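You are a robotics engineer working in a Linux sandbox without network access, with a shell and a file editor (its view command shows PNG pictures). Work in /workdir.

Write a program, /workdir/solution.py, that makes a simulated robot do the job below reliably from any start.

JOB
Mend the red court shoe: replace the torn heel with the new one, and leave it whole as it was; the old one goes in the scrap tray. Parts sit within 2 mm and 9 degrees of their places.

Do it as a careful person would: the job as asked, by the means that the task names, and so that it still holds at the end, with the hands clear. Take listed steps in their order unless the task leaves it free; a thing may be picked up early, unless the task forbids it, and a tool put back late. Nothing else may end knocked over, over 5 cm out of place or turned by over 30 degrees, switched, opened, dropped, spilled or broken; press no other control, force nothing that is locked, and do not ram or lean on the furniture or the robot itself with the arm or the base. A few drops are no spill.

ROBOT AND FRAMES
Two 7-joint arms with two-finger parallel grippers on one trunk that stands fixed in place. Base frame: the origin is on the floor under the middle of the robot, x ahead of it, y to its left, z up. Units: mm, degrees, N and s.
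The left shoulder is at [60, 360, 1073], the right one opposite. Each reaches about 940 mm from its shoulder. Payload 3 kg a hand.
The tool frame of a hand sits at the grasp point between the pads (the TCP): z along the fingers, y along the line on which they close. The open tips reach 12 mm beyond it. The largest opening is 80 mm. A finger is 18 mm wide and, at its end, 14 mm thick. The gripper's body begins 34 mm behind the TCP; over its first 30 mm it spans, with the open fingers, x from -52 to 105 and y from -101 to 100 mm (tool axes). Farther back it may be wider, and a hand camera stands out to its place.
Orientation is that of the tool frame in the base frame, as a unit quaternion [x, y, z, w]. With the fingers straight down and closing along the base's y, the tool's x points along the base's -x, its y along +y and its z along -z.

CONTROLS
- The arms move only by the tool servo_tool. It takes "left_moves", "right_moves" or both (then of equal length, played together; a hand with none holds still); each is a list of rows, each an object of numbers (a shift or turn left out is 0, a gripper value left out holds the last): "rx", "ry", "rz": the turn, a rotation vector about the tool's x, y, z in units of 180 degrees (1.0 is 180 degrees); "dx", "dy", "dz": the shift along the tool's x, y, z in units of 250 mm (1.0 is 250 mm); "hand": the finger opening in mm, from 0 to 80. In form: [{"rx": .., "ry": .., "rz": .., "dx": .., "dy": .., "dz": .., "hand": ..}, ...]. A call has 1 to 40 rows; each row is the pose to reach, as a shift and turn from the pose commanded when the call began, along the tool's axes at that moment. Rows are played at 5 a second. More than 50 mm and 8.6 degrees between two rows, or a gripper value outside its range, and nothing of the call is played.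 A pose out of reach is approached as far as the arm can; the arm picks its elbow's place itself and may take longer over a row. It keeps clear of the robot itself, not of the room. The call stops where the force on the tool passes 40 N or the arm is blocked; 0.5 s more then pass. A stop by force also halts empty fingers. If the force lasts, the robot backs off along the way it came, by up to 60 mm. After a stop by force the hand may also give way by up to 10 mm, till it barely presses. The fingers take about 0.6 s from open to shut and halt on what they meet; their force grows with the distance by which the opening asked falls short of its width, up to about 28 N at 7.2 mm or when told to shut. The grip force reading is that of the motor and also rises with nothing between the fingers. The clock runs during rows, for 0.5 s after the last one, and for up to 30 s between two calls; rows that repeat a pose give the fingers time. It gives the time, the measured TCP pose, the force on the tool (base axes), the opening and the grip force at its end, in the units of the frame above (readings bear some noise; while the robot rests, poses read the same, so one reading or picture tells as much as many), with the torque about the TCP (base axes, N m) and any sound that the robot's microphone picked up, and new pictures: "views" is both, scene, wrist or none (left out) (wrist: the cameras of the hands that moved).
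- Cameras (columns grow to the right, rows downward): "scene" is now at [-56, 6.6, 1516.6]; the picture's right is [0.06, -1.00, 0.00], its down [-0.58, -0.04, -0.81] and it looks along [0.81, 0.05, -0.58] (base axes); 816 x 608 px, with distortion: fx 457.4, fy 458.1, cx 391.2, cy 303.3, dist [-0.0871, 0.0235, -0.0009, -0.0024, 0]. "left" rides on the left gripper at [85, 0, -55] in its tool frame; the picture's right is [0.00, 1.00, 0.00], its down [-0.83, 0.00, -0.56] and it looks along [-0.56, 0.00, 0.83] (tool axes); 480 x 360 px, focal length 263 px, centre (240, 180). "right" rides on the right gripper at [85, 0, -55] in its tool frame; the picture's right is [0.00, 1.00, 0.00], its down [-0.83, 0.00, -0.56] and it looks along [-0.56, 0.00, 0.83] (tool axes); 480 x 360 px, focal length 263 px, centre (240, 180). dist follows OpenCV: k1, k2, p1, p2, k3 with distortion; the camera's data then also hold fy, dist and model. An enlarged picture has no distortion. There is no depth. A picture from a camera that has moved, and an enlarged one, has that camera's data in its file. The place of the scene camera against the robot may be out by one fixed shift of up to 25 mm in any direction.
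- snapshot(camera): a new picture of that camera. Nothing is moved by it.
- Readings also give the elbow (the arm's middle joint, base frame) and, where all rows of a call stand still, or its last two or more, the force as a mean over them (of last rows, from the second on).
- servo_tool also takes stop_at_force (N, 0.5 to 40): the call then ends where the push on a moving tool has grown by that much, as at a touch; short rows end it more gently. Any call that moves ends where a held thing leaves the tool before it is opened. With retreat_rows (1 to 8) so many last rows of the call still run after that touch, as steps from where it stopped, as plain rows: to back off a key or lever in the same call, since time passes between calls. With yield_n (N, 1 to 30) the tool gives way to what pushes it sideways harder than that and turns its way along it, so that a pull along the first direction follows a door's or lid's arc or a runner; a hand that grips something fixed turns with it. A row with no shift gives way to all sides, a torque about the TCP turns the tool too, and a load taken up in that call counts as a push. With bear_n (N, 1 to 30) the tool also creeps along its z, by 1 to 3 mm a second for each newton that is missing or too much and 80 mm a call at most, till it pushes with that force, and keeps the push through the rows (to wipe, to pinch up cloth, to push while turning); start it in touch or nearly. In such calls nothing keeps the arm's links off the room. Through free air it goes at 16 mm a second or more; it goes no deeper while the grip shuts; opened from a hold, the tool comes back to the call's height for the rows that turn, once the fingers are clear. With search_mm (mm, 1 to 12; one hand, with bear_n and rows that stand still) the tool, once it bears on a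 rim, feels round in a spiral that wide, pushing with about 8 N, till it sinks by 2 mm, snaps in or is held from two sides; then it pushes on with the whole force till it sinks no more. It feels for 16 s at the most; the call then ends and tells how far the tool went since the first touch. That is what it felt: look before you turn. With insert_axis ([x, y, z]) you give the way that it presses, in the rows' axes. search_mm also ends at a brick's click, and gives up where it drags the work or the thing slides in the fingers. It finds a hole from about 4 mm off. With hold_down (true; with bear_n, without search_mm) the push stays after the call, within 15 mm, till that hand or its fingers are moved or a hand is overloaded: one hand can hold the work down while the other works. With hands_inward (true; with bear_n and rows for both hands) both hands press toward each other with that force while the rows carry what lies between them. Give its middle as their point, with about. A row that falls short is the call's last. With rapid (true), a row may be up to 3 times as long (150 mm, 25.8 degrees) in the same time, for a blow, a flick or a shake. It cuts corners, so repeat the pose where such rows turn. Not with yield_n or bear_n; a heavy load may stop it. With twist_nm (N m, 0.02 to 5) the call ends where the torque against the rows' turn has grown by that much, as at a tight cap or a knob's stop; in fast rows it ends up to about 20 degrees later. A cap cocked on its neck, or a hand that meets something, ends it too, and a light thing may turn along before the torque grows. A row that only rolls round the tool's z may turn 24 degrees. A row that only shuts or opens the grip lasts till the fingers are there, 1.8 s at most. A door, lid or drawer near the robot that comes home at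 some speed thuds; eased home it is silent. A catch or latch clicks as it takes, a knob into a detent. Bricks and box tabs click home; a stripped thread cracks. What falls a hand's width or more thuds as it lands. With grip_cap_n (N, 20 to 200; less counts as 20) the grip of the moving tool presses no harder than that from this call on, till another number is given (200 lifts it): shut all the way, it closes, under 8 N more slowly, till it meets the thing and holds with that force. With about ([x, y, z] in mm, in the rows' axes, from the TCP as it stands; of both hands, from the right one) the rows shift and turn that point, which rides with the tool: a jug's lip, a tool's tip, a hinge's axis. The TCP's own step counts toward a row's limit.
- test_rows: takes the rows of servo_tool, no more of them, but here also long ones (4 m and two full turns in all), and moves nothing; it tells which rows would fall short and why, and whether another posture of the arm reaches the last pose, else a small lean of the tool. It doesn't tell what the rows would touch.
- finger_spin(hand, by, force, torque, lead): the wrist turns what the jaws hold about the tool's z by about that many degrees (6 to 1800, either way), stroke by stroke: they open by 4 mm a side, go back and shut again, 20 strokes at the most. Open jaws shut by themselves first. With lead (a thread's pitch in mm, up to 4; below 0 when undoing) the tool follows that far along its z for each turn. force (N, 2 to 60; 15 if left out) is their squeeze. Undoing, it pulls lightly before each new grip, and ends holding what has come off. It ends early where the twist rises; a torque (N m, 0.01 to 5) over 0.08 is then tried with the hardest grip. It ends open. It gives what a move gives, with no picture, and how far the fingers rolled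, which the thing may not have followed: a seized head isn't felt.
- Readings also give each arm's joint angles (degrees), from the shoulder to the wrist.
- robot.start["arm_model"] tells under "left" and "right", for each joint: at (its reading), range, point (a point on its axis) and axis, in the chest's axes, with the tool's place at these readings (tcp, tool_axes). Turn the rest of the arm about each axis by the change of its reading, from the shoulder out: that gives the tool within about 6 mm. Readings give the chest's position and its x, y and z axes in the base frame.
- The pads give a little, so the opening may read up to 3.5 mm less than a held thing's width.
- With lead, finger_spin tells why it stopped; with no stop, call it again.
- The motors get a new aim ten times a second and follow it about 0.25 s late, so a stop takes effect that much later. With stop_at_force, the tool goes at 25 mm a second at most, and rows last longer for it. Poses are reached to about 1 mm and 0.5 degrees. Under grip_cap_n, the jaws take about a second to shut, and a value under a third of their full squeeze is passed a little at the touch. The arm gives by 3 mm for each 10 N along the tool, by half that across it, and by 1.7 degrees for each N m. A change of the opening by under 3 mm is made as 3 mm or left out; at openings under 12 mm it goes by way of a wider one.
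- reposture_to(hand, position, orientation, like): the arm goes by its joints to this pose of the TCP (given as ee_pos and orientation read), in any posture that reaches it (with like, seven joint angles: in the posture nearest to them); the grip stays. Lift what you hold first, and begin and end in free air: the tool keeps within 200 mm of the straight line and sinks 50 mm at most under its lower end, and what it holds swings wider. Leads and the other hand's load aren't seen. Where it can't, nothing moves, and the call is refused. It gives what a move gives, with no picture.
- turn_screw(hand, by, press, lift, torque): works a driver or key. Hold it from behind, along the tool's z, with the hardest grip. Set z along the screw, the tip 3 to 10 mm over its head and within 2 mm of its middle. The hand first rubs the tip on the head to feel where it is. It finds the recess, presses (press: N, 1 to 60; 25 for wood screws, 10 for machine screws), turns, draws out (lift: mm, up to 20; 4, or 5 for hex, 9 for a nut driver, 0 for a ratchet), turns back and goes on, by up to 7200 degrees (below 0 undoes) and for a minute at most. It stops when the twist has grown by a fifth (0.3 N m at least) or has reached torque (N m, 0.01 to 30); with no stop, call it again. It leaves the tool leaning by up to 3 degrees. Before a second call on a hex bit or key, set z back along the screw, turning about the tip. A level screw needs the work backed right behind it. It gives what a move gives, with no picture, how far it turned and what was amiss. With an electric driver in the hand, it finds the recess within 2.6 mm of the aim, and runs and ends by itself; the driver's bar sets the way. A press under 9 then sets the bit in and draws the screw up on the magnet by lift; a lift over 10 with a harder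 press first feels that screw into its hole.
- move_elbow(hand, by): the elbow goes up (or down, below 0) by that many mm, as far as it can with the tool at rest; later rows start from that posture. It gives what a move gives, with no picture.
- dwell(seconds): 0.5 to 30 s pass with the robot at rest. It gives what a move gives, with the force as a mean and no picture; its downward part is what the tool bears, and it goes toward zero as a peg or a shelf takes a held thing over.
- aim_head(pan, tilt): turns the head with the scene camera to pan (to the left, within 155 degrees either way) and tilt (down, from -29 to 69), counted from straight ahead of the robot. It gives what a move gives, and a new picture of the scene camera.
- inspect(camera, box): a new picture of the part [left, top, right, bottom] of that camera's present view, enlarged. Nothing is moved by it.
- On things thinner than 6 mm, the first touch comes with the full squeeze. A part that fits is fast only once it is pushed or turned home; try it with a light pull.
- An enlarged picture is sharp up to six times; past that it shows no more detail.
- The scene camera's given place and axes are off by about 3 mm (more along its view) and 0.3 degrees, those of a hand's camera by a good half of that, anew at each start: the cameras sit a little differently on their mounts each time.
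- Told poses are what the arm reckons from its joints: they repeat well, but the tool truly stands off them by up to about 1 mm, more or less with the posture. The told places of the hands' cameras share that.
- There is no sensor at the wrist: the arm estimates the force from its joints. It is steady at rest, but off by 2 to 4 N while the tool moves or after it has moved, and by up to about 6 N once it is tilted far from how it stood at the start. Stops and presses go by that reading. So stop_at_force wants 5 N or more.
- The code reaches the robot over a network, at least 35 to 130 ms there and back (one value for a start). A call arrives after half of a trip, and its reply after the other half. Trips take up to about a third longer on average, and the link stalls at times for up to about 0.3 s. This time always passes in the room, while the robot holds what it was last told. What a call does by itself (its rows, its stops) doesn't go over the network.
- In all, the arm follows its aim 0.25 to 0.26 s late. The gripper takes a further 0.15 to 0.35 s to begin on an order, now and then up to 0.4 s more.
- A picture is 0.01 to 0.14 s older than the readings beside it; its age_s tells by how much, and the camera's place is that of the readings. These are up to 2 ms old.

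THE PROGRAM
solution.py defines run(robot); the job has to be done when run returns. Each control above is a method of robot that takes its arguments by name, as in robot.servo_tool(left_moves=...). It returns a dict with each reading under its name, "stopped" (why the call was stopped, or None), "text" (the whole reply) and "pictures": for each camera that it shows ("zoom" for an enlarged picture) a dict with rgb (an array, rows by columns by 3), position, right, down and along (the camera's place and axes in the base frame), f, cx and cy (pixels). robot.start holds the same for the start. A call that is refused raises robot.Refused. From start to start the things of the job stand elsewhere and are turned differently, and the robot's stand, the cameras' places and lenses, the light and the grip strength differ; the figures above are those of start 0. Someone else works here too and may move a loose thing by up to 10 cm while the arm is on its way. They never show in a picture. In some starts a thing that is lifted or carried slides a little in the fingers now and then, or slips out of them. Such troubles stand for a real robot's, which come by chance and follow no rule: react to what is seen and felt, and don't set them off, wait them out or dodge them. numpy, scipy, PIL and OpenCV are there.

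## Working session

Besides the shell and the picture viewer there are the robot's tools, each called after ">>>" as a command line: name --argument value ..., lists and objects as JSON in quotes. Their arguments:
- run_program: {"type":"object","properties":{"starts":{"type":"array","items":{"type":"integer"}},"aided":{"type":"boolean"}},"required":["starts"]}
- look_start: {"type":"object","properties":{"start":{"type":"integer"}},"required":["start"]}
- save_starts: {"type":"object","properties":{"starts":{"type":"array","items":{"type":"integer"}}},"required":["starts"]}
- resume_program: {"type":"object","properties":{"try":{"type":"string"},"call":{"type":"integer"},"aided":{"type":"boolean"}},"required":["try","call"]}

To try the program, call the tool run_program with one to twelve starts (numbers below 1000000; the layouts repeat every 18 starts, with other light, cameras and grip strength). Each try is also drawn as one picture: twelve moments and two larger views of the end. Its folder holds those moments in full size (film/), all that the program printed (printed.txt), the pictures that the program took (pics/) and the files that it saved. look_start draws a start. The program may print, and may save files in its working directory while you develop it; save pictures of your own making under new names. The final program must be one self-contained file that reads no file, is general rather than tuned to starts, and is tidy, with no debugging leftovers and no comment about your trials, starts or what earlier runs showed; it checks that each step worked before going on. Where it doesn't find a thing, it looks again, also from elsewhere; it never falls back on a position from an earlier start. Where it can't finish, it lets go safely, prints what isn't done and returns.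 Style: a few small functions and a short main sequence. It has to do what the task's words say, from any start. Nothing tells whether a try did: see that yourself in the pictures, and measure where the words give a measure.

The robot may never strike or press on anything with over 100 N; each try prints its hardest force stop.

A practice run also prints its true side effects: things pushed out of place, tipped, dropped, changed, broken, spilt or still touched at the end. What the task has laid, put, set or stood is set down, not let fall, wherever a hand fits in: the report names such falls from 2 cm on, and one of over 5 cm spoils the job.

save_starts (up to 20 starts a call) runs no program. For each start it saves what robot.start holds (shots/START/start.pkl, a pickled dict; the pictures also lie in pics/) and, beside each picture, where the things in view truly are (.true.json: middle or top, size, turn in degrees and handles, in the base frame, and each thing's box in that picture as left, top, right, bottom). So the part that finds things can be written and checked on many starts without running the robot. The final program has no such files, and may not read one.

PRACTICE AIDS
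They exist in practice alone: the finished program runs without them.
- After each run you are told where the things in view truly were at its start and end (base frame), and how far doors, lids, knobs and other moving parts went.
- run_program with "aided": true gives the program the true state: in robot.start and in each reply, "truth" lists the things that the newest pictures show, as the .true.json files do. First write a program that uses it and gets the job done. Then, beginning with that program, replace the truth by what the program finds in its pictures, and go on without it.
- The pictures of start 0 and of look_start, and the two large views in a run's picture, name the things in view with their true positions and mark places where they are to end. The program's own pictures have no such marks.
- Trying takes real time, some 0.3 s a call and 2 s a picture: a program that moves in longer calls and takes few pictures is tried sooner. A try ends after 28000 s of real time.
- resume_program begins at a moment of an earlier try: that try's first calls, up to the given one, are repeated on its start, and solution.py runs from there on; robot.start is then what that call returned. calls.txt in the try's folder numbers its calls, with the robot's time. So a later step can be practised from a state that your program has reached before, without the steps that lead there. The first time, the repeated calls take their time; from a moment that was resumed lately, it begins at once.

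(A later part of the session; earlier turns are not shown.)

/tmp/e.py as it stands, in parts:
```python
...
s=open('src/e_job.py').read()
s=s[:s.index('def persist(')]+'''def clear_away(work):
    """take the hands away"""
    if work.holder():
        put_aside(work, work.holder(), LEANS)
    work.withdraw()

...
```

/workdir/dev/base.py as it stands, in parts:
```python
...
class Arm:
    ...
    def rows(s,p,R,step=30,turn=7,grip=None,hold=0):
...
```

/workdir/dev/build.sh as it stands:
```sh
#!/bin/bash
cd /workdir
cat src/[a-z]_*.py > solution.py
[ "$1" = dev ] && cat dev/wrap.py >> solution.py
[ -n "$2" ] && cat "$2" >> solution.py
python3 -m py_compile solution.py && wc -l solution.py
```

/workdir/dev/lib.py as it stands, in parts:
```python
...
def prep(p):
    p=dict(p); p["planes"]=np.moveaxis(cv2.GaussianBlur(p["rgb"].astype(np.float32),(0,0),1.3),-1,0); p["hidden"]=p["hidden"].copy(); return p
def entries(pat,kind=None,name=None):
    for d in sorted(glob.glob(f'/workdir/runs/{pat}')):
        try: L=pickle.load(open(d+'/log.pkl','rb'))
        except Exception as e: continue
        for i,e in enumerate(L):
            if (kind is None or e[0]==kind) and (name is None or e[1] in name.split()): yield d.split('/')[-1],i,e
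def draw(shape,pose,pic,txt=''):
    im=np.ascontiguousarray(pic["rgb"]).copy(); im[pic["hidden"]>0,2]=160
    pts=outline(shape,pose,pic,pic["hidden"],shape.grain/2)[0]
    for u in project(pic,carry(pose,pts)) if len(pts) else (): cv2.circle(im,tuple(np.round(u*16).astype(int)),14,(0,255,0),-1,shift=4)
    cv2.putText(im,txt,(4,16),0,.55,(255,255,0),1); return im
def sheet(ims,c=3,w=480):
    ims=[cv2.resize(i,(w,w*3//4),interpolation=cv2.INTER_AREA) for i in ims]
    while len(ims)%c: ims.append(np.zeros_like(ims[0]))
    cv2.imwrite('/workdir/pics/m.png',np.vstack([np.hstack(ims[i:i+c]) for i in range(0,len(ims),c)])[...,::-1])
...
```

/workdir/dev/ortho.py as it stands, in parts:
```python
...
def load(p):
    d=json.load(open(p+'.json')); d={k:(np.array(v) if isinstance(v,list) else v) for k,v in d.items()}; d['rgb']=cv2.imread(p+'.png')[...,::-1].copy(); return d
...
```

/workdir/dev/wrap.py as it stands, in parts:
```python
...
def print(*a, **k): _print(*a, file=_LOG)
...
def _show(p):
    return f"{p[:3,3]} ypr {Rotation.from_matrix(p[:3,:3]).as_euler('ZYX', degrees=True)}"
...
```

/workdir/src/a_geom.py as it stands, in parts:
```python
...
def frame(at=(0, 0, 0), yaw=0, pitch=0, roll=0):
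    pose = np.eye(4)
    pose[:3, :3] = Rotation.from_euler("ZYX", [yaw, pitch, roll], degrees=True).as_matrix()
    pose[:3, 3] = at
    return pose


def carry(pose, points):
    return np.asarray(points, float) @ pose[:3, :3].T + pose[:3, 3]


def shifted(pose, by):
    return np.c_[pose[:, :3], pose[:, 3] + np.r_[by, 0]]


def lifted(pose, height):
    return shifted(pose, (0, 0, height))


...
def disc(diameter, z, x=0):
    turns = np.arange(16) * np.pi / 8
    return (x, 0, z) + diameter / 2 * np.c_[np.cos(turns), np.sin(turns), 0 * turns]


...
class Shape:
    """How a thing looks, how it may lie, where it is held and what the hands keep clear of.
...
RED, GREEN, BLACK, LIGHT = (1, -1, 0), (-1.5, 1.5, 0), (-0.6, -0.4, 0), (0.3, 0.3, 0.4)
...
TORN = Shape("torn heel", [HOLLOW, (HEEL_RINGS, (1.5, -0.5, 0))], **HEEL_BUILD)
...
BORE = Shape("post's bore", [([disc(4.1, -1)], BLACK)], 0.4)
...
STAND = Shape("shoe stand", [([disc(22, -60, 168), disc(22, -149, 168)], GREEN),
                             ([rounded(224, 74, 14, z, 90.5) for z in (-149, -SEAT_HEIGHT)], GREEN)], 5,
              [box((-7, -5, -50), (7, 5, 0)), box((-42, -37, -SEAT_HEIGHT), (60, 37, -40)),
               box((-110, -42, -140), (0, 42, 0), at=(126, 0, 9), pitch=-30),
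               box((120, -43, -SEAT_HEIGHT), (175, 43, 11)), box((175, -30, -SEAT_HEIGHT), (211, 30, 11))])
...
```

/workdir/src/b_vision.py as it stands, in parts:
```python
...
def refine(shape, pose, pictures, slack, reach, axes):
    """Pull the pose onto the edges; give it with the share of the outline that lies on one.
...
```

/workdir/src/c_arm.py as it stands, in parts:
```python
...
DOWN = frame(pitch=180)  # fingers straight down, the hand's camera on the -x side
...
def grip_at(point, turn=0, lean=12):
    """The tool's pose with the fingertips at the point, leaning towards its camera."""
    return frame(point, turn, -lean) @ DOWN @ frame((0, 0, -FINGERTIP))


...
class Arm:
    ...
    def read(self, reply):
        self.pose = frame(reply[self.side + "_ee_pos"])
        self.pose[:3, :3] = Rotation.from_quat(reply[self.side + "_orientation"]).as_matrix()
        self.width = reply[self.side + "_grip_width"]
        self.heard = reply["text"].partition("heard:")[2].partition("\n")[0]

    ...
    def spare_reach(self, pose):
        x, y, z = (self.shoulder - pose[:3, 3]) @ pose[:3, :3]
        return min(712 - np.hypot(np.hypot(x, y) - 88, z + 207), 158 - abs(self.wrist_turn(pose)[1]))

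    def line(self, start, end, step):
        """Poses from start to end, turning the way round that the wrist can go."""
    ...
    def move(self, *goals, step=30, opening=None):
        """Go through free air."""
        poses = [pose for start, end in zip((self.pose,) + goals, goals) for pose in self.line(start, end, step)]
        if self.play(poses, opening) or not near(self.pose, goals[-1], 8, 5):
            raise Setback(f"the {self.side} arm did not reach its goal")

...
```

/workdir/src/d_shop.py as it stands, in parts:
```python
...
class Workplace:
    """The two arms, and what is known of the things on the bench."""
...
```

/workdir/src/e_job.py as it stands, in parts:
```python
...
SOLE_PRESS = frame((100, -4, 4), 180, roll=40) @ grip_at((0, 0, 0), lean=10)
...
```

```bash
cd /workdir; ls -l --time-style=full-iso runs/025*/log.txt runs/024*/log.txt | awk '{print $7,$9}' | cut -c1-8,19- | tr '\n' ' '; grep -h -m1 'match torn' runs/025*/log.txt | cut -c1-100; cat > /tmp/t.py <<'E'
exec(open('/workdir/dev/lib.py').read())
ims=[];seen=set()
for d,i,e in entries('025*','match','TORN'):
    if d in seen: continue
    seen.add(d)
    if d[-2:] in '41 44 45 34 36 40'.split():
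        ims+=[draw(TORN,e[3][0][0],p,d) for p in e[2]]
sheet(ims,4,400)
E
python3 /tmp/t.py
```

```text
04:38:05 runs/024_start31/log.txt 04:39:47 runs/024_start33/log.txt 04:49:08 runs/025_start34/log.txt 04:48:06 runs/025_start35/log.txt 04:46:38 runs/025_start36/log.txt 04:48:41 runs/025_start37/log.txt 04:48:05 runs/025_start38/log.txt 04:47:28 runs/025_start39/log.txt 04:48:11 runs/025_start40/log.txt 05:02:57 runs/025_start41/log.txt 04:47:54 runs/025_start42/log.txt 04:48:28 runs/025_start43/log.txt 05:18:54 runs/025_start44/log.txt 04:47:43 runs/025_start45/log.txt  match torn heel r30 merit 0.39 1s [ 760.8  -28.1 1007. ] ypr [91.6  0.   0. ] mid [760.7 -27.4 984.
 match torn heel r30 merit 0.36 1s [ 761.4 -127.  1007.5] ypr [91.6  0.   0. ] mid [ 761.4 -126.3  9
 match torn heel r30 merit 0.35 1s [ 760.8 -126.2 1007.8] ypr [91.1  0.  -0. ] mid [ 760.8 -125.5  9
 match torn heel r30 merit 0.43 1s [ 761.7  -27.  1007. ] ypr [91.1  0.   0. ] mid [761.7 -26.3 984.
 match torn heel r30 merit 0.32 1s [ 711.1  -77.3 1007.3] ypr [89.9  0.   0. ] mid [711.1 -76.6 984.
 match torn heel r30 merit 0.34 1s [ 711.4  -29.  1007.1] ypr [91.4  0.   0. ] mid [711.4 -28.3 984.
 match torn heel r30 merit 0.42 1s [ 711.9 -177.4 1007.5] ypr [91.2  0.   0. ] mid [ 711.9 -176.7  9
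 match torn heel r30 merit 0.20 1s [ 711.2 -176.7 1007.8] ypr [91.5  0.   0. ] mid [ 711.2 -176.   9
 match torn heel r30 merit 0.36 1s [ 761.1  -78.3 1006.8] ypr [91.4  0.   0. ] mid [761.1 -77.6 983.
 match torn heel r30 merit 0.21 1s [ 711.4  -78.1 1007.3] ypr [91.6  0.   0. ] mid [711.4 -77.4 984.
 match torn heel r30 merit 0.20 1s [ 711.4  -77.4 1007.5] ypr [91.1  0.   0. ] mid [711.4 -76.7 984.
 match torn heel r30 merit 0.20 1s [ 711.9  -27.4 1008. ] ypr [91.  0.  0.] mid [711.9 -26.7 985. ] 
```

View /workdir/pics/m.png

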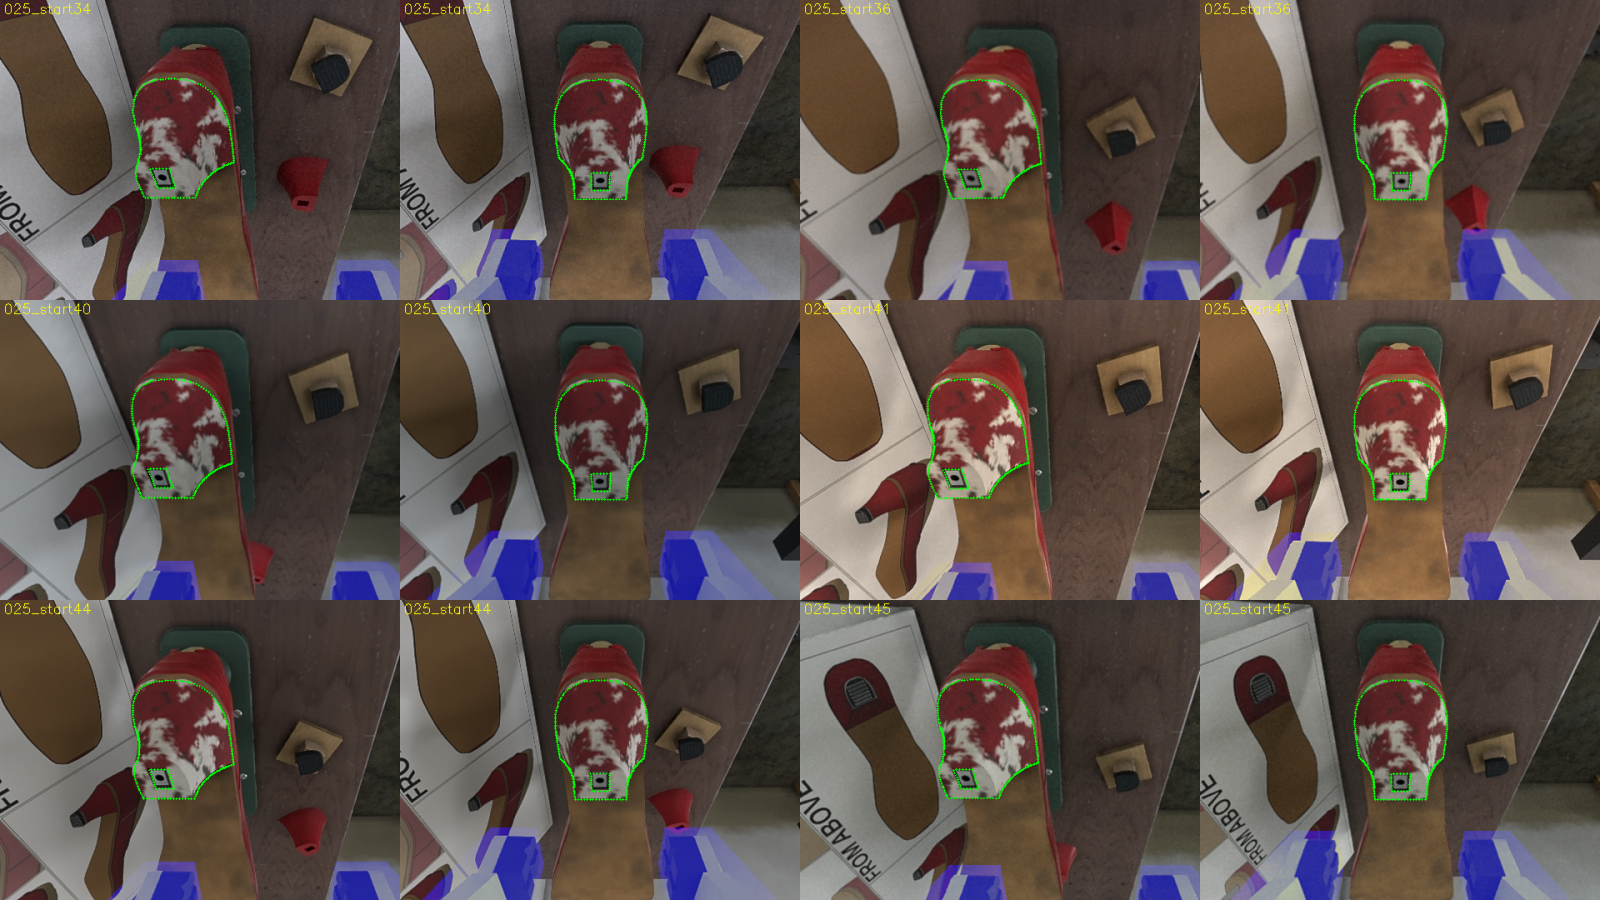

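```bash
cd /workdir; for s in 42 37; do echo "--- $s"; sed -n '/== park_tip/,$p' runs/025_start$s/log.txt | grep -E 'HELD|g[58] |bore|!!|close_on|== fit|match (new|heel tip |drill)' | cut -c1-135 | sed -e 's/stopped in row.*/STOP/' -e 's/F \[.*\] w/w/'; done
cat > /tmp/t.py <<'E'
exec(open('/workdir/dev/lib.py').read())
for d,i,e in entries('02[45]*','match','BORE'):
    pics=[prep(p) for p in e[2]]; p=e[5]
    q,sh=refine(BORE,p,pics,(15,15,5,.01,.01,.01),2,frame(p[:3,3]))
    v=pics[1]['along']
    print(d[-2:],'view',round(np.degrees(np.arctan2(v[1],v[0]))),'seat',e[3][0][0][:3,3],'fixed',(p-e[3][0][0])[:3,3],'free',(q-e[3][0][0])[:3,3])
E
python3 /tmp/t.py
```

```text
--- 42
   #27 t59 HELD heel tip [ 1.3  1.3 14.8  0.  -0.3] hand z 953
 match drilled block r30 merit 0.69 0s [665.7   0.1 873.8] ypr [68.7  0.   0. ] mid [665.7   0.1 861.8] truth@30 [666.   1. 862.] y-111
   #32 t68 r n25 g5 [663.4  -0.4 887.3] w 24.8 STOP
== close_on #38 t77 right turn 0 lean 12 world 91 12
   #42 t86 HELD torn heel [ 2.2  0.  22.3  0.  -1.5] hand z 1071
== fit_new_heel #50 t101
 match new heel r30 merit 0.80 0s [725.4 228.4 896.2] ypr [79.7 -0.   0. ] mid [725.5 229.1 873.2] truth@55 [725. 230. 873.] y80 t0 [18
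== close_on #55 t111 left turn -90 lean 21 world -10 21
   #59 t120 HELD new heel [ 6.6  0.1 22.   0.  90.3] hand z 961
 match post's bore r7 merit 0.65 0s [ 763.1  -78.  1006.4] ypr [89.7  0.   0. ] mid [ 763.1  -78.  1005.4]  [20, 21]
   #65 t131 l n37 g5 [ 760.9  -78.  1053.2] w 29.8 STOP
   #68 t136 l n37 g5 [ 759.5  -78.1 1053.3] w 29.8 STOP
   #71 t141 l n37 g5 [ 762.5  -77.5 1053.4] w 29.8 STOP
   #74 t146 l n37 g5 [ 761.5  -79.5 1053.1] w 29.8 STOP
   #77 t151 l n37 g5 [ 761.1  -76.3 1053.4] w 29.8 STOP
   #80 t156 l n37 g5 [ 759.2  -79.3 1053.2] w 29.8 STOP
   #83 t166 l n37 g5 [ 759.7  -76.8 1014. ] w 29.8  
   #84 t169 l n15 g5 [ 758.6  -76.9 1007.1] w 29.8 STOP
 match new heel r30 merit 0.65 0s [ 761.3  -77.7 1006.7] ypr [90.2  0.   0. ] mid [761.3 -77.  983.7] truth@90 [761. -77. 984.] y90 t0 
== fit_tip #90 t176
 match heel tip r30 merit 0.73 0s [665.2   0.3 872.8] ypr [15.3  0.   0. ] mid [665.5   0.3 870.9] truth@95 [665.   1. 872.] y15 t0 [24
== close_on #95 t188 right turn 0 lean 12 world 15 12
   #99 t197 HELD heel tip [ 1.5  0.7 15.8  0.  -0. ] hand z 953
 match post's bore r7 merit 0.89 0s [ 760.7  -77.3 1006.4] ypr [89.6  0.   0. ] mid [ 760.7  -77.3 1005.4]  [26, 27]
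   #105 t209 r n25 g8 [ 761.1  -78.7 1026.4] w 24.8 STOP
--- 37
 match drilled block r30 merit 0.66 0s [655.6  92.7 874.6] ypr [-3.3  0.  -0. ] mid [655.6  92.7 862.6] truth@30 [656.  93. 862.] y-93 
   #32 t67 r n25 g5 [654.   92.6 889.9] w 24.7 STOP
== close_on #38 t76 right turn 0 lean 12 world 91 12
   #42 t85 HELD torn heel [ 2.9  0.5 23.4  0.  -1.3] hand z 1072
== fit_new_heel #50 t99
 match new heel r30 merit 0.80 0s [719.1 233.6 896.2] ypr [-90.1  -0.    0. ] mid [719.1 232.9 873.2] truth@55 [719. 233. 873.] y-90 t0
== close_on #55 t110 left turn 0 lean 21 world -90 21
   #59 t119 HELD new heel [ 5.5 -0.7 22.   0.   0.1] hand z 960
   !! Setback the new heel is hard to get at
== fit_new_heel #63 t129
 match new heel r30 merit 0.80 0s [640.5 254.2 895.8] ypr [-89.6   0.   -0.2] mid [640.4 253.5 872.8] truth@67 [640. 253. 873.] y-90 t0
== close_on #67 t136 left turn -90 lean 12 world -180 12
   #71 t144 HELD new heel [ 3.2  1.4 21.7  0.  89.7] hand z 961
   #74 t153 HELD new heel [ 4.1 -0.7 22.1  0.  89.9] hand z 1102
 match post's bore r7 merit 0.88 0s [ 762.6  -27.4 1007.3] ypr [90.5  0.   0. ] mid [ 762.6  -27.4 1006.3]  [22, 23]
   #77 t158 l n37 g5 [ 761.4  -26.8 1050.7] w 29.9 STOP
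   #80 t164 l n37 g5 [ 760.   -26.7 1046.7] w 29.9 STOP
   #83 t169 l n37 g5 [ 763.2  -27.2 1052.6] w 29.9 STOP
   #86 t174 l n37 g5 [ 762.4  -28.7 1052.8] w 29.9 STOP
   #89 t184 l n37 g5 [ 761.   -25.8 1014.1] w 29.9  
   #90 t188 l n15 g5 [ 761.4  -25.7 1006.6] w 29.6 STOP
 match new heel r30 merit 0.69 0s [ 762.9  -26.7 1007. ] ypr [91.2  0.   0. ] mid [762.9 -26.  984. ] truth@96 [762. -26. 984.] y90 t0 
== fit_tip #96 t194
 match heel tip r30 merit 0.76 0s [656.7  93.1 874. ] ypr [15.8  0.   0. ] mid [656.9  93.2 872.1] truth@101 [656.  93. 872.] y15 t0 [2
== close_on #101 t206 right turn 0 lean 12 world 16 12
   #105 t216 HELD heel tip [ 2.   0.2 16.7  0.  -0.8] hand z 954
 match post's bore r7 merit 0.85 0s [ 762.3  -26.7 1007.3] ypr [90.1  0.   0. ] mid [ 762.3  -26.7 1006.3]  [28, 29]
   #111 t227 r n24 g8 [ 762.5  -28.  1028.3] w 24.7 STOP
   !! Setback the right arm did not reach its goal
== fit_tip #123 t252
   !! Setback the right arm did not reach its goal
== fit_tip #124 t253
   !! Setback the right arm did not reach its goal
== fit_tip #125 t254
   !! Setback the right arm did not reach its goal
== fit_tip #126 t255
   !! Setback the right arm did not reach its goal
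== fit_tip #127 t256
   !! Setback the right arm did not reach its goal
== fit_tip #128 t257
   !! Setback the right arm did not reach its goal
== fit_tip #129 t258
   !! Setback the right arm did not reach its goal
== fit_tip #130 t259
   !! Setback the right arm did not reach its goal
== fit_tip #131 t260
   !! Setback the right arm did not reach its goal
== fit_tip #132 t261
   !! Setback the right arm did not reach its goal
== fit_tip #133 t262
   !! Setback the right arm did not reach its goal
31 view 1 seat [ 711.   -76.4 1007.9] fixed [ 1.  -0.2  0. ] free [ 0.  -0.5  1.4]
31 view 91 seat [ 711.   -76.4 1007.9] fixed [0.3 0.1 0. ] free [ 0.4 -0.3  0.6]
33 view 1 seat [ 761.4  -76.4 1008.2] fixed [-0.  -1.3  0. ] free [-0.4 -1.2  0.5]
33 view 0 seat [ 761.4  -76.4 1008.2] fixed [-0.5  0.1  0. ] free [-0.7  0.   0.3]
33 view 90 seat [ 761.4  -76.4 1008.2] fixed [-0.2 -0.3 -0. ] free [-0.1  0.2 -0.6]
34 view 0 seat [ 760.8  -27.2 1007. ] fixed [ 0.5 -1.4  0. ] free [-0.5 -1.1  1.5]
34 view 91 seat [ 760.8  -27.2 1007. ] fixed [ 0.6 -0.2  0. ] free [ 0.4 -1.2  1.3]
35 view 91 seat [ 761.2 -126.4 1007.8] fixed [ 0.7 -0.1  0. ] free [ 0.5 -1.   1.1]
35 view 90 seat [ 761.2 -126.4 1007.8] fixed [ 0.6 -0.3  0. ] free [ 0.5 -0.7  0.4]
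36 view 91 seat [ 761.1 -125.1 1007. ] fixed [ 0.6 -0.   0. ] free [ 0.5 -0.6  0.9]
36 view 90 seat [ 761.1 -125.1 1007. ] fixed [ 0.6 -0.   0. ] free [ 0.2 -1.4  1.8]
37 view 0 seat [ 761.1  -26.7 1007.3] fixed [ 1.5 -0.7  0. ] free [ 0.4 -0.4  1.5]
37 view 90 seat [ 761.1  -26.7 1007.3] fixed [1.2 0.  0. ] free [ 0.7 -1.5  2. ]
38 view 0 seat [ 710.9  -76.3 1007.2] fixed [ 0.9 -1.3  0. ] free [-0.5 -0.9  1.8]
38 view 90 seat [ 710.9  -76.3 1007.2] fixed [-0.7 -0.2  0. ] free [-0.6 -0.6  0.5]
39 view 90 seat [ 711.   -27.2 1006.4] fixed [-0.4 -0.5  0. ] free [ 0.3 -2.2  2.2]
39 view 90 seat [ 711.   -27.2 1006.4] fixed [-0.4 -0.5  0. ] free [-0.9 -1.7  1.7]
40 view 90 seat [ 711.2 -176.3 1007. ] fixed [ 0.9 -0.   0. ] free [ 0.6 -1.   1.5]
40 view 90 seat [ 711.2 -176.3 1007. ] fixed [0.4 0.1 0. ] free [ 0.8 -1.1  1.6]
42 view 0 seat [ 761.1  -76.9 1006.4] fixed [ 2.  -1.1  0. ] free [-0.  -0.3  2.6]
42 view 89 seat [ 761.1  -76.9 1006.4] fixed [-0.5 -0.4  0. ] free [-0.7 -1.1  0.9]
43 view 0 seat [ 711.1  -77.  1007.2] fixed [ 0.1 -0.1  0. ] free [-0.4  0.1  0.8]
43 view 90 seat [ 711.1  -77.  1007.2] fixed [ 1.3 -0.4  0. ] free [ 1.2 -0.7  0.4]
```

```bash
cd /workdir; sed -n '/#111 /,$p' runs/025_start37/log.txt | cut -c1-260 | head -14; tail -8 runs/025_start37/log.txt | cut -c1-200; for s in runs/02[45]*; do grep -m2 "match heel tip's head" $s/log.txt | sed -e 's/.*s \[/[/' -e 's/ypr.*truth@[0-9]*//' | tr '\n' ' '; echo; done
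```

```text
   #111 t227 r n24 g8 [ 762.5  -28.  1028.3] F [ 0.9 -0.2  0.1] w 24.7 stopped in row 17 (right hand): the force on the tool changed by as mu 
   #112 t229 r n5 g [ 762.5  -28.  1028.3] F [ 1.  -0.2  0. ] w 49.7  
 match heel tip's head r6 merit 0.58 0s [ 762.3  -27.2 1013. ] ypr [89.3  0.   0. ] mid [ 762.3  -27.  1017.1] truth@117 [ 762.  -27. 1011.] y89 t0 [30, 31]
   #118 t236 r n3 g [ 762.3  -27.2 1053.9] F [ 0.1 -0.1  0.4] w 0.0  
   #119 t237 r n5 g [ 762.3  -27.2 1053.9] F [ 0.3 -0.1  0.4] w 0.0  
   #120 t245 r n37 g24 [ 763.2  -27.8 1028.4] F [0.6 0.2 2.5] w 0.0 stopped in row 33 (right hand): the force on the tool changed by as mu ['heard: snap']
   #122 t251 r n5 g [ 761.1  -27.6 1077.4] F [ 0.6  0.7 -0.9] w 49.9  
   !! Setback the right arm did not reach its goal
Trying to click the tip into the new heel: the right arm did not reach its goal.
== fit_tip #123 t252
   !! Setback the right arm did not reach its goal
Trying to click the tip into the new heel: the right arm did not reach its goal.
== fit_tip #124 t253
   !! Setback the right arm did not reach its goal
Trying to take the hands away: the right arm did not reach its goal.
Trying to take the hands away: the right arm did not reach its goal.
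Trying to take the hands away: the right arm did not reach its goal.
Trying to take the hands away: the right arm did not reach its goal.
Trying to take the hands away: the right arm did not reach its goal.
Trying to take the hands away: the right arm did not reach its goal.
Not done: click the tip into the new heel; take the hands away.
calls 146 time 276.1
[ 711.   -76.4 1007.9]  [ 711.  -76. 1006.] y90 t0 [8, 9] [ 711.1  -76.4 1008.2]  [ 711.  -76. 1006.] y90 t0 [10, 11] 
[ 761.4  -76.4 1008.2]  [ 761.  -77. 1006.] y90 t0 [8, 9] [ 760.8  -76.6 1008.1]  [ 761.  -77. 1006.] y90 t0 [10, 11] 
[ 760.8  -27.2 1007. ]  [ 761.  -27. 1006.] y90 t0 [8, 9] [ 761.1  -28.  1007.7]  [ 761.  -27. 1006.] y90 t0 [10, 11] 
[ 761.2 -126.4 1007.8]  [ 761. -126. 1006.] y90 t0 [8, 9] [ 761.2 -126.3 1007.3]  [ 761. -126. 1006.] y90 t0 [10, 11] 
[ 761.1 -125.1 1007. ]  [ 761. -127. 1006.] y90 t0 [8, 9] [ 760.8 -125.9 1007.9]  [ 761. -127. 1006.] y90 t0 [10, 11] 
[ 761.1  -26.7 1007.3]  [ 761.  -27. 1006.] y90 t0 [8, 9] [ 761.1  -26.8 1007.7]  [ 761.  -27. 1006.] y90 t0 [10, 11] 
[ 710.9  -76.3 1007.2]  [ 711.  -76. 1006.] y90 t0 [12, 13] [ 711.2  -76.9 1007.7]  [ 711.  -76. 1006.] y90 t0 [14, 15] 
[ 711.   -27.2 1006.4]  [ 711.  -26. 1006.] y90 t0 [8, 9] [ 711.3  -28.1 1007.2]  [ 711.  -26. 1006.] y90 t0 [10, 11] 
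[ 711.2 -176.3 1007. ]  [ 711. -176. 1006.] y90 t0 [8, 9] [ 711.2 -176.1 1006.7]  [ 711. -176. 1006.] y90 t0 [10, 11] 
[ 710.9 -175.5 1007.3]  [ 711. -176. 1006.] y90 t0 [12, 13] [ 710.8 -175.4 1007.4]  [ 711. -176. 1006.] y90 t0 [14, 15] 
[ 761.1  -76.9 1006.4]  [ 761.  -77. 1006.] y90 t0 [8, 9] [ 761.3  -77.1 1006.3]  [ 761.  -77. 1006.] y90 t0 [10, 11] 
[ 711.1  -77.  1007.2]  [ 711.  -77. 1006.] y90 t0 [9, 10] [ 711.   -76.9 1006.9]  [ 711.  -77. 1006.] y90 t0 [11, 12] 
[ 711.   -76.  1007.1]  [ 711.  -76. 1006.] y90 t0 [8, 9] [ 711.3  -76.7 1007.5]  [ 711.  -76. 1006.] y90 t0 [10, 11] 
[ 711.6  -26.4 1007.4]  [ 711.  -27. 1006.] y90 t0 [8, 9] [ 711.3  -26.4 1007.5]  [ 711.  -27. 1006.] y90 t0 [10, 11] 
```

```bash
cd /workdir; cat > dev/x4.py <<'E'

def _custom(robot):
    work = Workplace(robot); r = work.right
    x = robot.dwell(seconds=0.5); print(x["text"])
    work.places = {STAND: frame((761.1,-26.7,1007.3), 90)}
    _sv = robot._r.servo_tool
    def go(goal):
        poses = r.line(r.pose, goal, 30); rows = []
        for pose in poses:
            step = inv(r.pose) @ pose
            rows.append(dict(zip(("dx", "dy", "dz", "rx", "ry", "rz"), np.r_[step[:3, 3] / 250, Rotation.from_matrix(step[:3, :3]).as_rotvec() / np.pi].tolist())))
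        print("GOAL", _show(goal @ DOWN), r.spare_reach(goal)); print(robot.test_rows(right_moves=rows)["text"])
        x = robot.servo_tool(right_moves=rows); r.read(x); print(_show(r.pose @ DOWN), x["right_joint angles"], x["stopped"])
    go(lifted(r.pose, 20)); go(r.rest); go(r.rest)
E
dev/build.sh dev dev/x4.py
```

```text
1008 solution.py
```

>>> resume_program --try "025_start37" --call 124 --aided true

```text
start 37: the program ran to its end; ended at 257 s after 10 calls; force stops 0; side effects: none; picture: runs/026_start37/film.png
truly, at the start (base frame, mm): new heel middle [719.0, 233.0, 873.0], turned -90.0 degrees; small heel tip middle [761.0, -27.0, 1006.0], turned 90.0 degrees; torn heel middle [761.0, -26.0, 984.0], turned 90.0 degrees; scrap tray top [731.0, -136.0, 854.0], turned -87.0 degrees; scrap tray middle [731.0, -136.0, 864.0], turned -87.0 degrees; red court shoe middle [762.0, 65.0, 945.0], turned 90.0 degrees; drilled block middle [656.0, 93.0, 862.0], turned -93.0 degrees
truly, at the end (base frame, mm): new heel middle [761.0, -26.0, 984.0], turned 90.0 degrees; small heel tip middle [761.0, -27.0, 1006.0], turned 89.0 degrees; torn heel middle [731.0, -135.0, 877.0], turned 89.0 degrees; scrap tray top [731.0, -136.0, 854.0], turned -87.0 degrees; red court shoe middle [762.0, 64.0, 945.0], turned 90.0 degrees; scrap tray middle [731.0, -136.0, 864.0], turned -87.0 degrees; leaflet middle [940.0, 107.0, 983.0], turned -90.0 degrees; drilled block middle [656.0, 92.0, 862.0], turned -94.0 degrees; top stock chest drawer middle [755.0, 150.0, 723.0], slid to 0.0 (shut 0.0, open 343.0)
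truly, parts that move: top stock chest drawer slides from 0 (shut) to 343 (open) mm: 0 at the start, 0 to 0 on the way, 0 at the end; second stock chest drawer slides from 0 (shut) to 343 (open) mm: 0 at the start, 0 to 0 on the way, 0 at the end
```

```bash
cd /workdir; cut -c1-500 runs/026*/log.txt | grep -v '^left_\(ori\|con\|ft\|gr\)\|^chest\|^right_\(ft\|gr\)'
```

```text
time: 254.3
left_ee_pos: [449.3, 380.6, 1191.7]
left_mean force: [0.98, -0.21, 0.91]
left_joint angles: [32.7, -44.2, -27.0, 139.1, -21.9, 70.7, 15.9]
left_elbow: [-61.1, 481.9, 1351.0]
right_ee_pos: [749.6, -28.2, 1084.1]
right_orientation: [-0.701, 0.712, 0.021, 0.016]
right_contact_force: [0.7, -0.2, -0.4]
right_mean force: [0.78, -0.2, -0.55]
right_joint angles: [26.7, 69.3, -30.0, 6.1, 32.0, 104.5, -64.8]
right_elbow: [364.9, -252.0, 1118.1]
head pan, tilt: [5.0, 41.1]
GOAL [ 749.5  -28.1 1103.9] ypr [89.1 -2.9  0.5] -2.4574921054991137
every row is in reach
[ 750.1  -28.7 1103.4] ypr [89.1 -2.9  0.5] [29.0, 64.4, -30.3, 13.3, 31.1, 103.3, -66.2] None
GOAL [ 447.4 -380.  1192. ] ypr [  0. -12.   0.] 115.95501611589901
right hand would fall short: row 1, 2, 3, 4, 5, 6, 7, 8, 9, 10, 11, 12, 13, 14, 15, 16 (row 1: joint 4 at its end (1 is at the shoulder); short by 21.0 mm and 4.0 degrees; another posture of the arm reaches the last pose)
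[ 744.5  -34.9 1106.4] ypr [87.2 -3.   0.3] [26.6, 67.8, -36.4, 5.5, 38.3, 106.6, -63.0] None
GOAL [ 447.4 -380.  1192. ] ypr [  0. -12.   0.] 115.95501611589901
right hand would fall short: row 1, 2, 3, 4, 5, 6, 7, 8, 9, 10, 11, 12, 13, 14, 15, 16 (row 1: joint 4 at its end (1 is at the shoulder); short by 28.0 mm and 5.0 degrees; another posture of the arm reaches the last pose)
[ 744.2  -36.2 1106.5] ypr [86.7 -3.1  0.9] [27.2, 67.5, -41.9, 6.7, 43.5, 107.0, -63.1] None
calls 7 time 257.0
```

```bash
cd /workdir; cat > /tmp/t.py <<'E'
exec(open('/workdir/dev/lib.py').read())
class R: start=pickle.load(open('/workdir/shots/0/start.pkl','rb'))
w=Workplace(R)
for x,y in product((711,761),(-27,-77,-127,-177)):
    seat=frame((x,y,1007.5),90); out=[]
    for a in w.arms[::-1]:
        for turn,lean in ((0,12),(0,0),(-90,12),(-90,21),(90,12),(90,21),(180,12)):
            g=seat@grip_at((0,0,-12),turn,lean); out.append('%s%d/%d:%4.0f%4.0f'%(a.side[0],turn,lean,a.spare_reach(g),a.spare_reach(lifted(g,100))))
    p=seat@SOLE_PRESS
    print(x,y,'|'.join(out),'press %.0f'%w.left.spare_reach(lifted(p,50)))
E
python3 /tmp/t.py
cat > dev/x4.py <<'E'

def _custom(robot):
    work = Workplace(robot); r = work.right
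    def inward(pose, by):
        way = r.shoulder - carry(pose, (0, 0, -207)); return shifted(pose, by * way / norm(way))
    goal = inward(r.pose, 8)
    print(_show(r.pose @ DOWN), r.spare_reach(r.pose))
    x = robot.reposture_to(hand="right", position=goal[:3, 3].tolist(), orientation=Rotation.from_matrix(goal[:3, :3]).as_quat().tolist(), like=[0, 0, 0, 99, 0, 88, 0])
    r.read(x); print(x["text"]); print(_show(r.pose @ DOWN))
    r.move(r.rest); print(_show(r.pose @ DOWN))
E
dev/build.sh dev dev/x4.py
```

```text
711 -27 r0/12:  75  47|r0/0:  53  25|r-90/12:  86  68|r-90/21:  86  86|r90/12:   9 -19|r90/21: -23 -51|r180/12:  -4  -4|l0/12:  -8 -25|l0/0:  -8  -8|l-90/12:  69  42|l-90/21:  82  73|l90/12: -15 -42|l90/21: -46 -73|l180/12:  52  25 press 130
711 -77 r0/12:  93  65|r0/0:  74  45|r-90/12:  89  89|r-90/21:  89  89|r90/12:  29  -0|r90/21:  -5 -33|r180/12:  -1  -1|l0/12: -26 -52|l0/0: -11 -25|l-90/12:  41  16|l-90/21:  68  45|l90/12: -39 -66|l90/21: -70 -95|l180/12:  28   2 press 134
711 -127 r0/12: 108  79|r0/0:  92  62|r-90/12:  93  93|r-90/21:  93  93|r90/12:  43  16|r90/21:  11 -18|r180/12:   3   3|l0/12: -56 -82|l0/0: -27 -52|l-90/12:  11 -13|l-90/21:  37  15|l90/12: -66 -92|l90/21: -96-120|l180/12:   1 -23 press 137
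711 -177 r0/12: 119  89|r0/0: 107  76|r-90/12:  97  97|r-90/21:  97  97|r90/12:  39  29|r90/21:  24  -6|r180/12:   7   7|l0/12: -88-113|l0/0: -57 -82|l-90/12: -21 -44|l-90/21:   4 -17|l90/12: -95-120|l90/21:-124-147|l180/12: -27 -51 press 121
761 -27 r0/12:  30   4|r0/0:   9 -17|r-90/12:  52  27|r-90/21:  82  58|r90/12: -35 -62|r90/21: -68 -94|r180/12: -12 -38|l0/12: -39 -64|l0/0: -15 -41|l-90/12:  27   2|l-90/21:  55  33|l90/12: -58 -84|l90/21: -90-115|l180/12:   8 -17 press 129
761 -77 r0/12:  47  20|r0/0:  29   2|r-90/12:  73  47|r-90/21:  91  79|r90/12: -17 -44|r90/21: -51 -77|r180/12:   1 -17|l0/12: -66 -91|l0/0: -40 -65|l-90/12:   0 -23|l-90/21:  28   6|l90/12: -81-106|l90/21:-113-137|l180/12: -15 -39 press 131
761 -127 r0/12:  61  33|r0/0:  46  18|r-90/12:  91  64|r-90/21:  95  95|r90/12:  -1 -29|r90/21: -36 -63|r180/12:   4   2|l0/12: -95-119|l0/0: -67 -91|l-90/12: -28 -51|l-90/21:  -1 -22|l90/12:-107-131|l90/21:-137-161|l180/12: -40 -63 press 107
761 -177 r0/12:  72  44|r0/0:  60  31|r-90/12:  98  79|r-90/21:  98  98|r90/12:  12 -16|r90/21: -23 -51|r180/12:   8   8|l0/12:-126-149|l0/0: -96-119|l-90/12: -58 -80|l-90/21: -33 -53|l90/12:-135-158|l90/21:-164-187|l180/12: -67 -89 press 80
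1004 solution.py
```

>>> resume_program --try "025_start37" --call 124 --aided true

```text
start 37: the program ran to its end; ended at 260 s after 5 calls; force stops 0; side effects: none; picture: runs/027_start37/film.png
truly, at the start (base frame, mm): new heel middle [719.0, 233.0, 873.0], turned -90.0 degrees; small heel tip middle [761.0, -27.0, 1006.0], turned 90.0 degrees; torn heel middle [761.0, -26.0, 984.0], turned 90.0 degrees; scrap tray top [731.0, -136.0, 854.0], turned -87.0 degrees; scrap tray middle [731.0, -136.0, 864.0], turned -87.0 degrees; red court shoe middle [762.0, 65.0, 945.0], turned 90.0 degrees; drilled block middle [656.0, 93.0, 862.0], turned -93.0 degrees
truly, at the end (base frame, mm): new heel middle [761.0, -26.0, 984.0], turned 90.0 degrees; small heel tip middle [761.0, -27.0, 1006.0], turned 89.0 degrees; torn heel middle [731.0, -135.0, 877.0], turned 89.0 degrees; scrap tray top [731.0, -136.0, 854.0], turned -87.0 degrees
truly, parts that move: top stock chest drawer slides from 0 (shut) to 343 (open) mm: 0 at the start, 0 to 0 on the way, 0 at the end
```

```bash
cd /workdir; cut -c1-300 runs/027*/log.txt | grep -v '^left_\|^chest\|^right_\(ft\|gr\)'
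```

```text
[ 749.5  -28.1 1083.9] ypr [89.1 -2.9  0.5] 3.9061506409336744
time: 256.3
right_ee_pos: [742.6, -31.6, 1082.4]
right_orientation: [-0.701, 0.712, 0.021, 0.015]
right_contact_force: [0.4, -0.9, -0.7]
right_joint angles: [1.7, 50.8, 47.4, 52.1, -32.3, 87.1, -52.0]
right_elbow: [337.9, -291.0, 1229.0]
head pan, tilt: [5.0, 41.1]
[ 742.6  -31.6 1082.4] ypr [89.1 -2.9  0.5]
[ 447.2 -379.6 1191.4] ypr [  0.2 -12.2   0.1]
calls 2 time 260.4
```

```bash
cd /workdir; cat > /tmp/t.py <<'E'
exec(open('/workdir/dev/lib.py').read())
E=list(entries('02[045]*','match','BORE'))
for dia in 4.1,4.2,4.3:
  for zs in .01,.3,5:
    B=Shape("b",[([disc(dia,-0.3)],BLACK)],0.4); R={0:[],90:[]}
    for d,i,e in E:
        pics=[prep(p) for p in e[2]]; p=e[5]; s=e[3][0][0]
        q,sh=refine(B,p,pics,(15,15,zs,.01,.01,.01),2.8,frame(p[:3,3]))
        t=np.array([round((s[0,3]-711)/50)*50+711, round((s[1,3]+26.5)/50)*50-26.5,1007.5])
        v=pics[1]['along']; R[0 if v[0]>v[1] else 90].append(q[:3,3]-t)
    np.set_printoptions(precision=2)
    print(dia,zs,*[(k,len(v),np.mean(v,0),np.std(v,0)) for k,v in R.items()])
E
python3 /tmp/t.py | sed 's/array//g'
```

```text
4.1 0.01 (0, 10, ([ 0.4 , -0.71, -0.04]), ([0.66, 0.57, 0.55])) (90, 18, ([ 0.18, -0.62, -0.34]), ([0.83, 0.73, 0.52]))
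4.1 0.3 (0, 10, ([ 0.21, -0.67,  0.23]), ([0.53, 0.53, 0.36])) (90, 18, ([ 0.18, -0.74, -0.16]), ([0.82, 0.81, 0.41]))
4.1 5 (0, 10, ([ 0.03, -0.64,  0.48]), ([0.51, 0.5 , 0.45])) (90, 18, ([ 0.18, -0.85,  0.  ]), ([0.82, 0.93, 0.55]))
4.2 0.01 (0, 10, ([ 0.4 , -0.72, -0.04]), ([0.66, 0.58, 0.55])) (90, 18, ([ 0.18, -0.62, -0.34]), ([0.84, 0.74, 0.52]))
4.2 0.3 (0, 10, ([ 0.21, -0.67,  0.22]), ([0.52, 0.52, 0.35])) (90, 18, ([ 0.18, -0.74, -0.17]), ([0.82, 0.83, 0.42]))
4.2 5 (0, 10, ([ 0.06, -0.64,  0.43]), ([0.5 , 0.5 , 0.45])) (90, 18, ([ 0.18, -0.83, -0.04]), ([0.82, 0.93, 0.54]))
4.3 0.01 (0, 10, ([ 0.4 , -0.72, -0.04]), ([0.66, 0.58, 0.55])) (90, 18, ([ 0.18, -0.62, -0.34]), ([0.83, 0.74, 0.52]))
4.3 0.3 (0, 10, ([ 0.23, -0.67,  0.2 ]), ([0.52, 0.53, 0.34])) (90, 18, ([ 0.18, -0.72, -0.19]), ([0.82, 0.83, 0.42]))
4.3 5 (0, 10, ([ 0.09, -0.64,  0.39]), ([0.51, 0.5 , 0.45])) (90, 18, ([ 0.18, -0.8 , -0.07]), ([0.82, 0.93, 0.54]))
```

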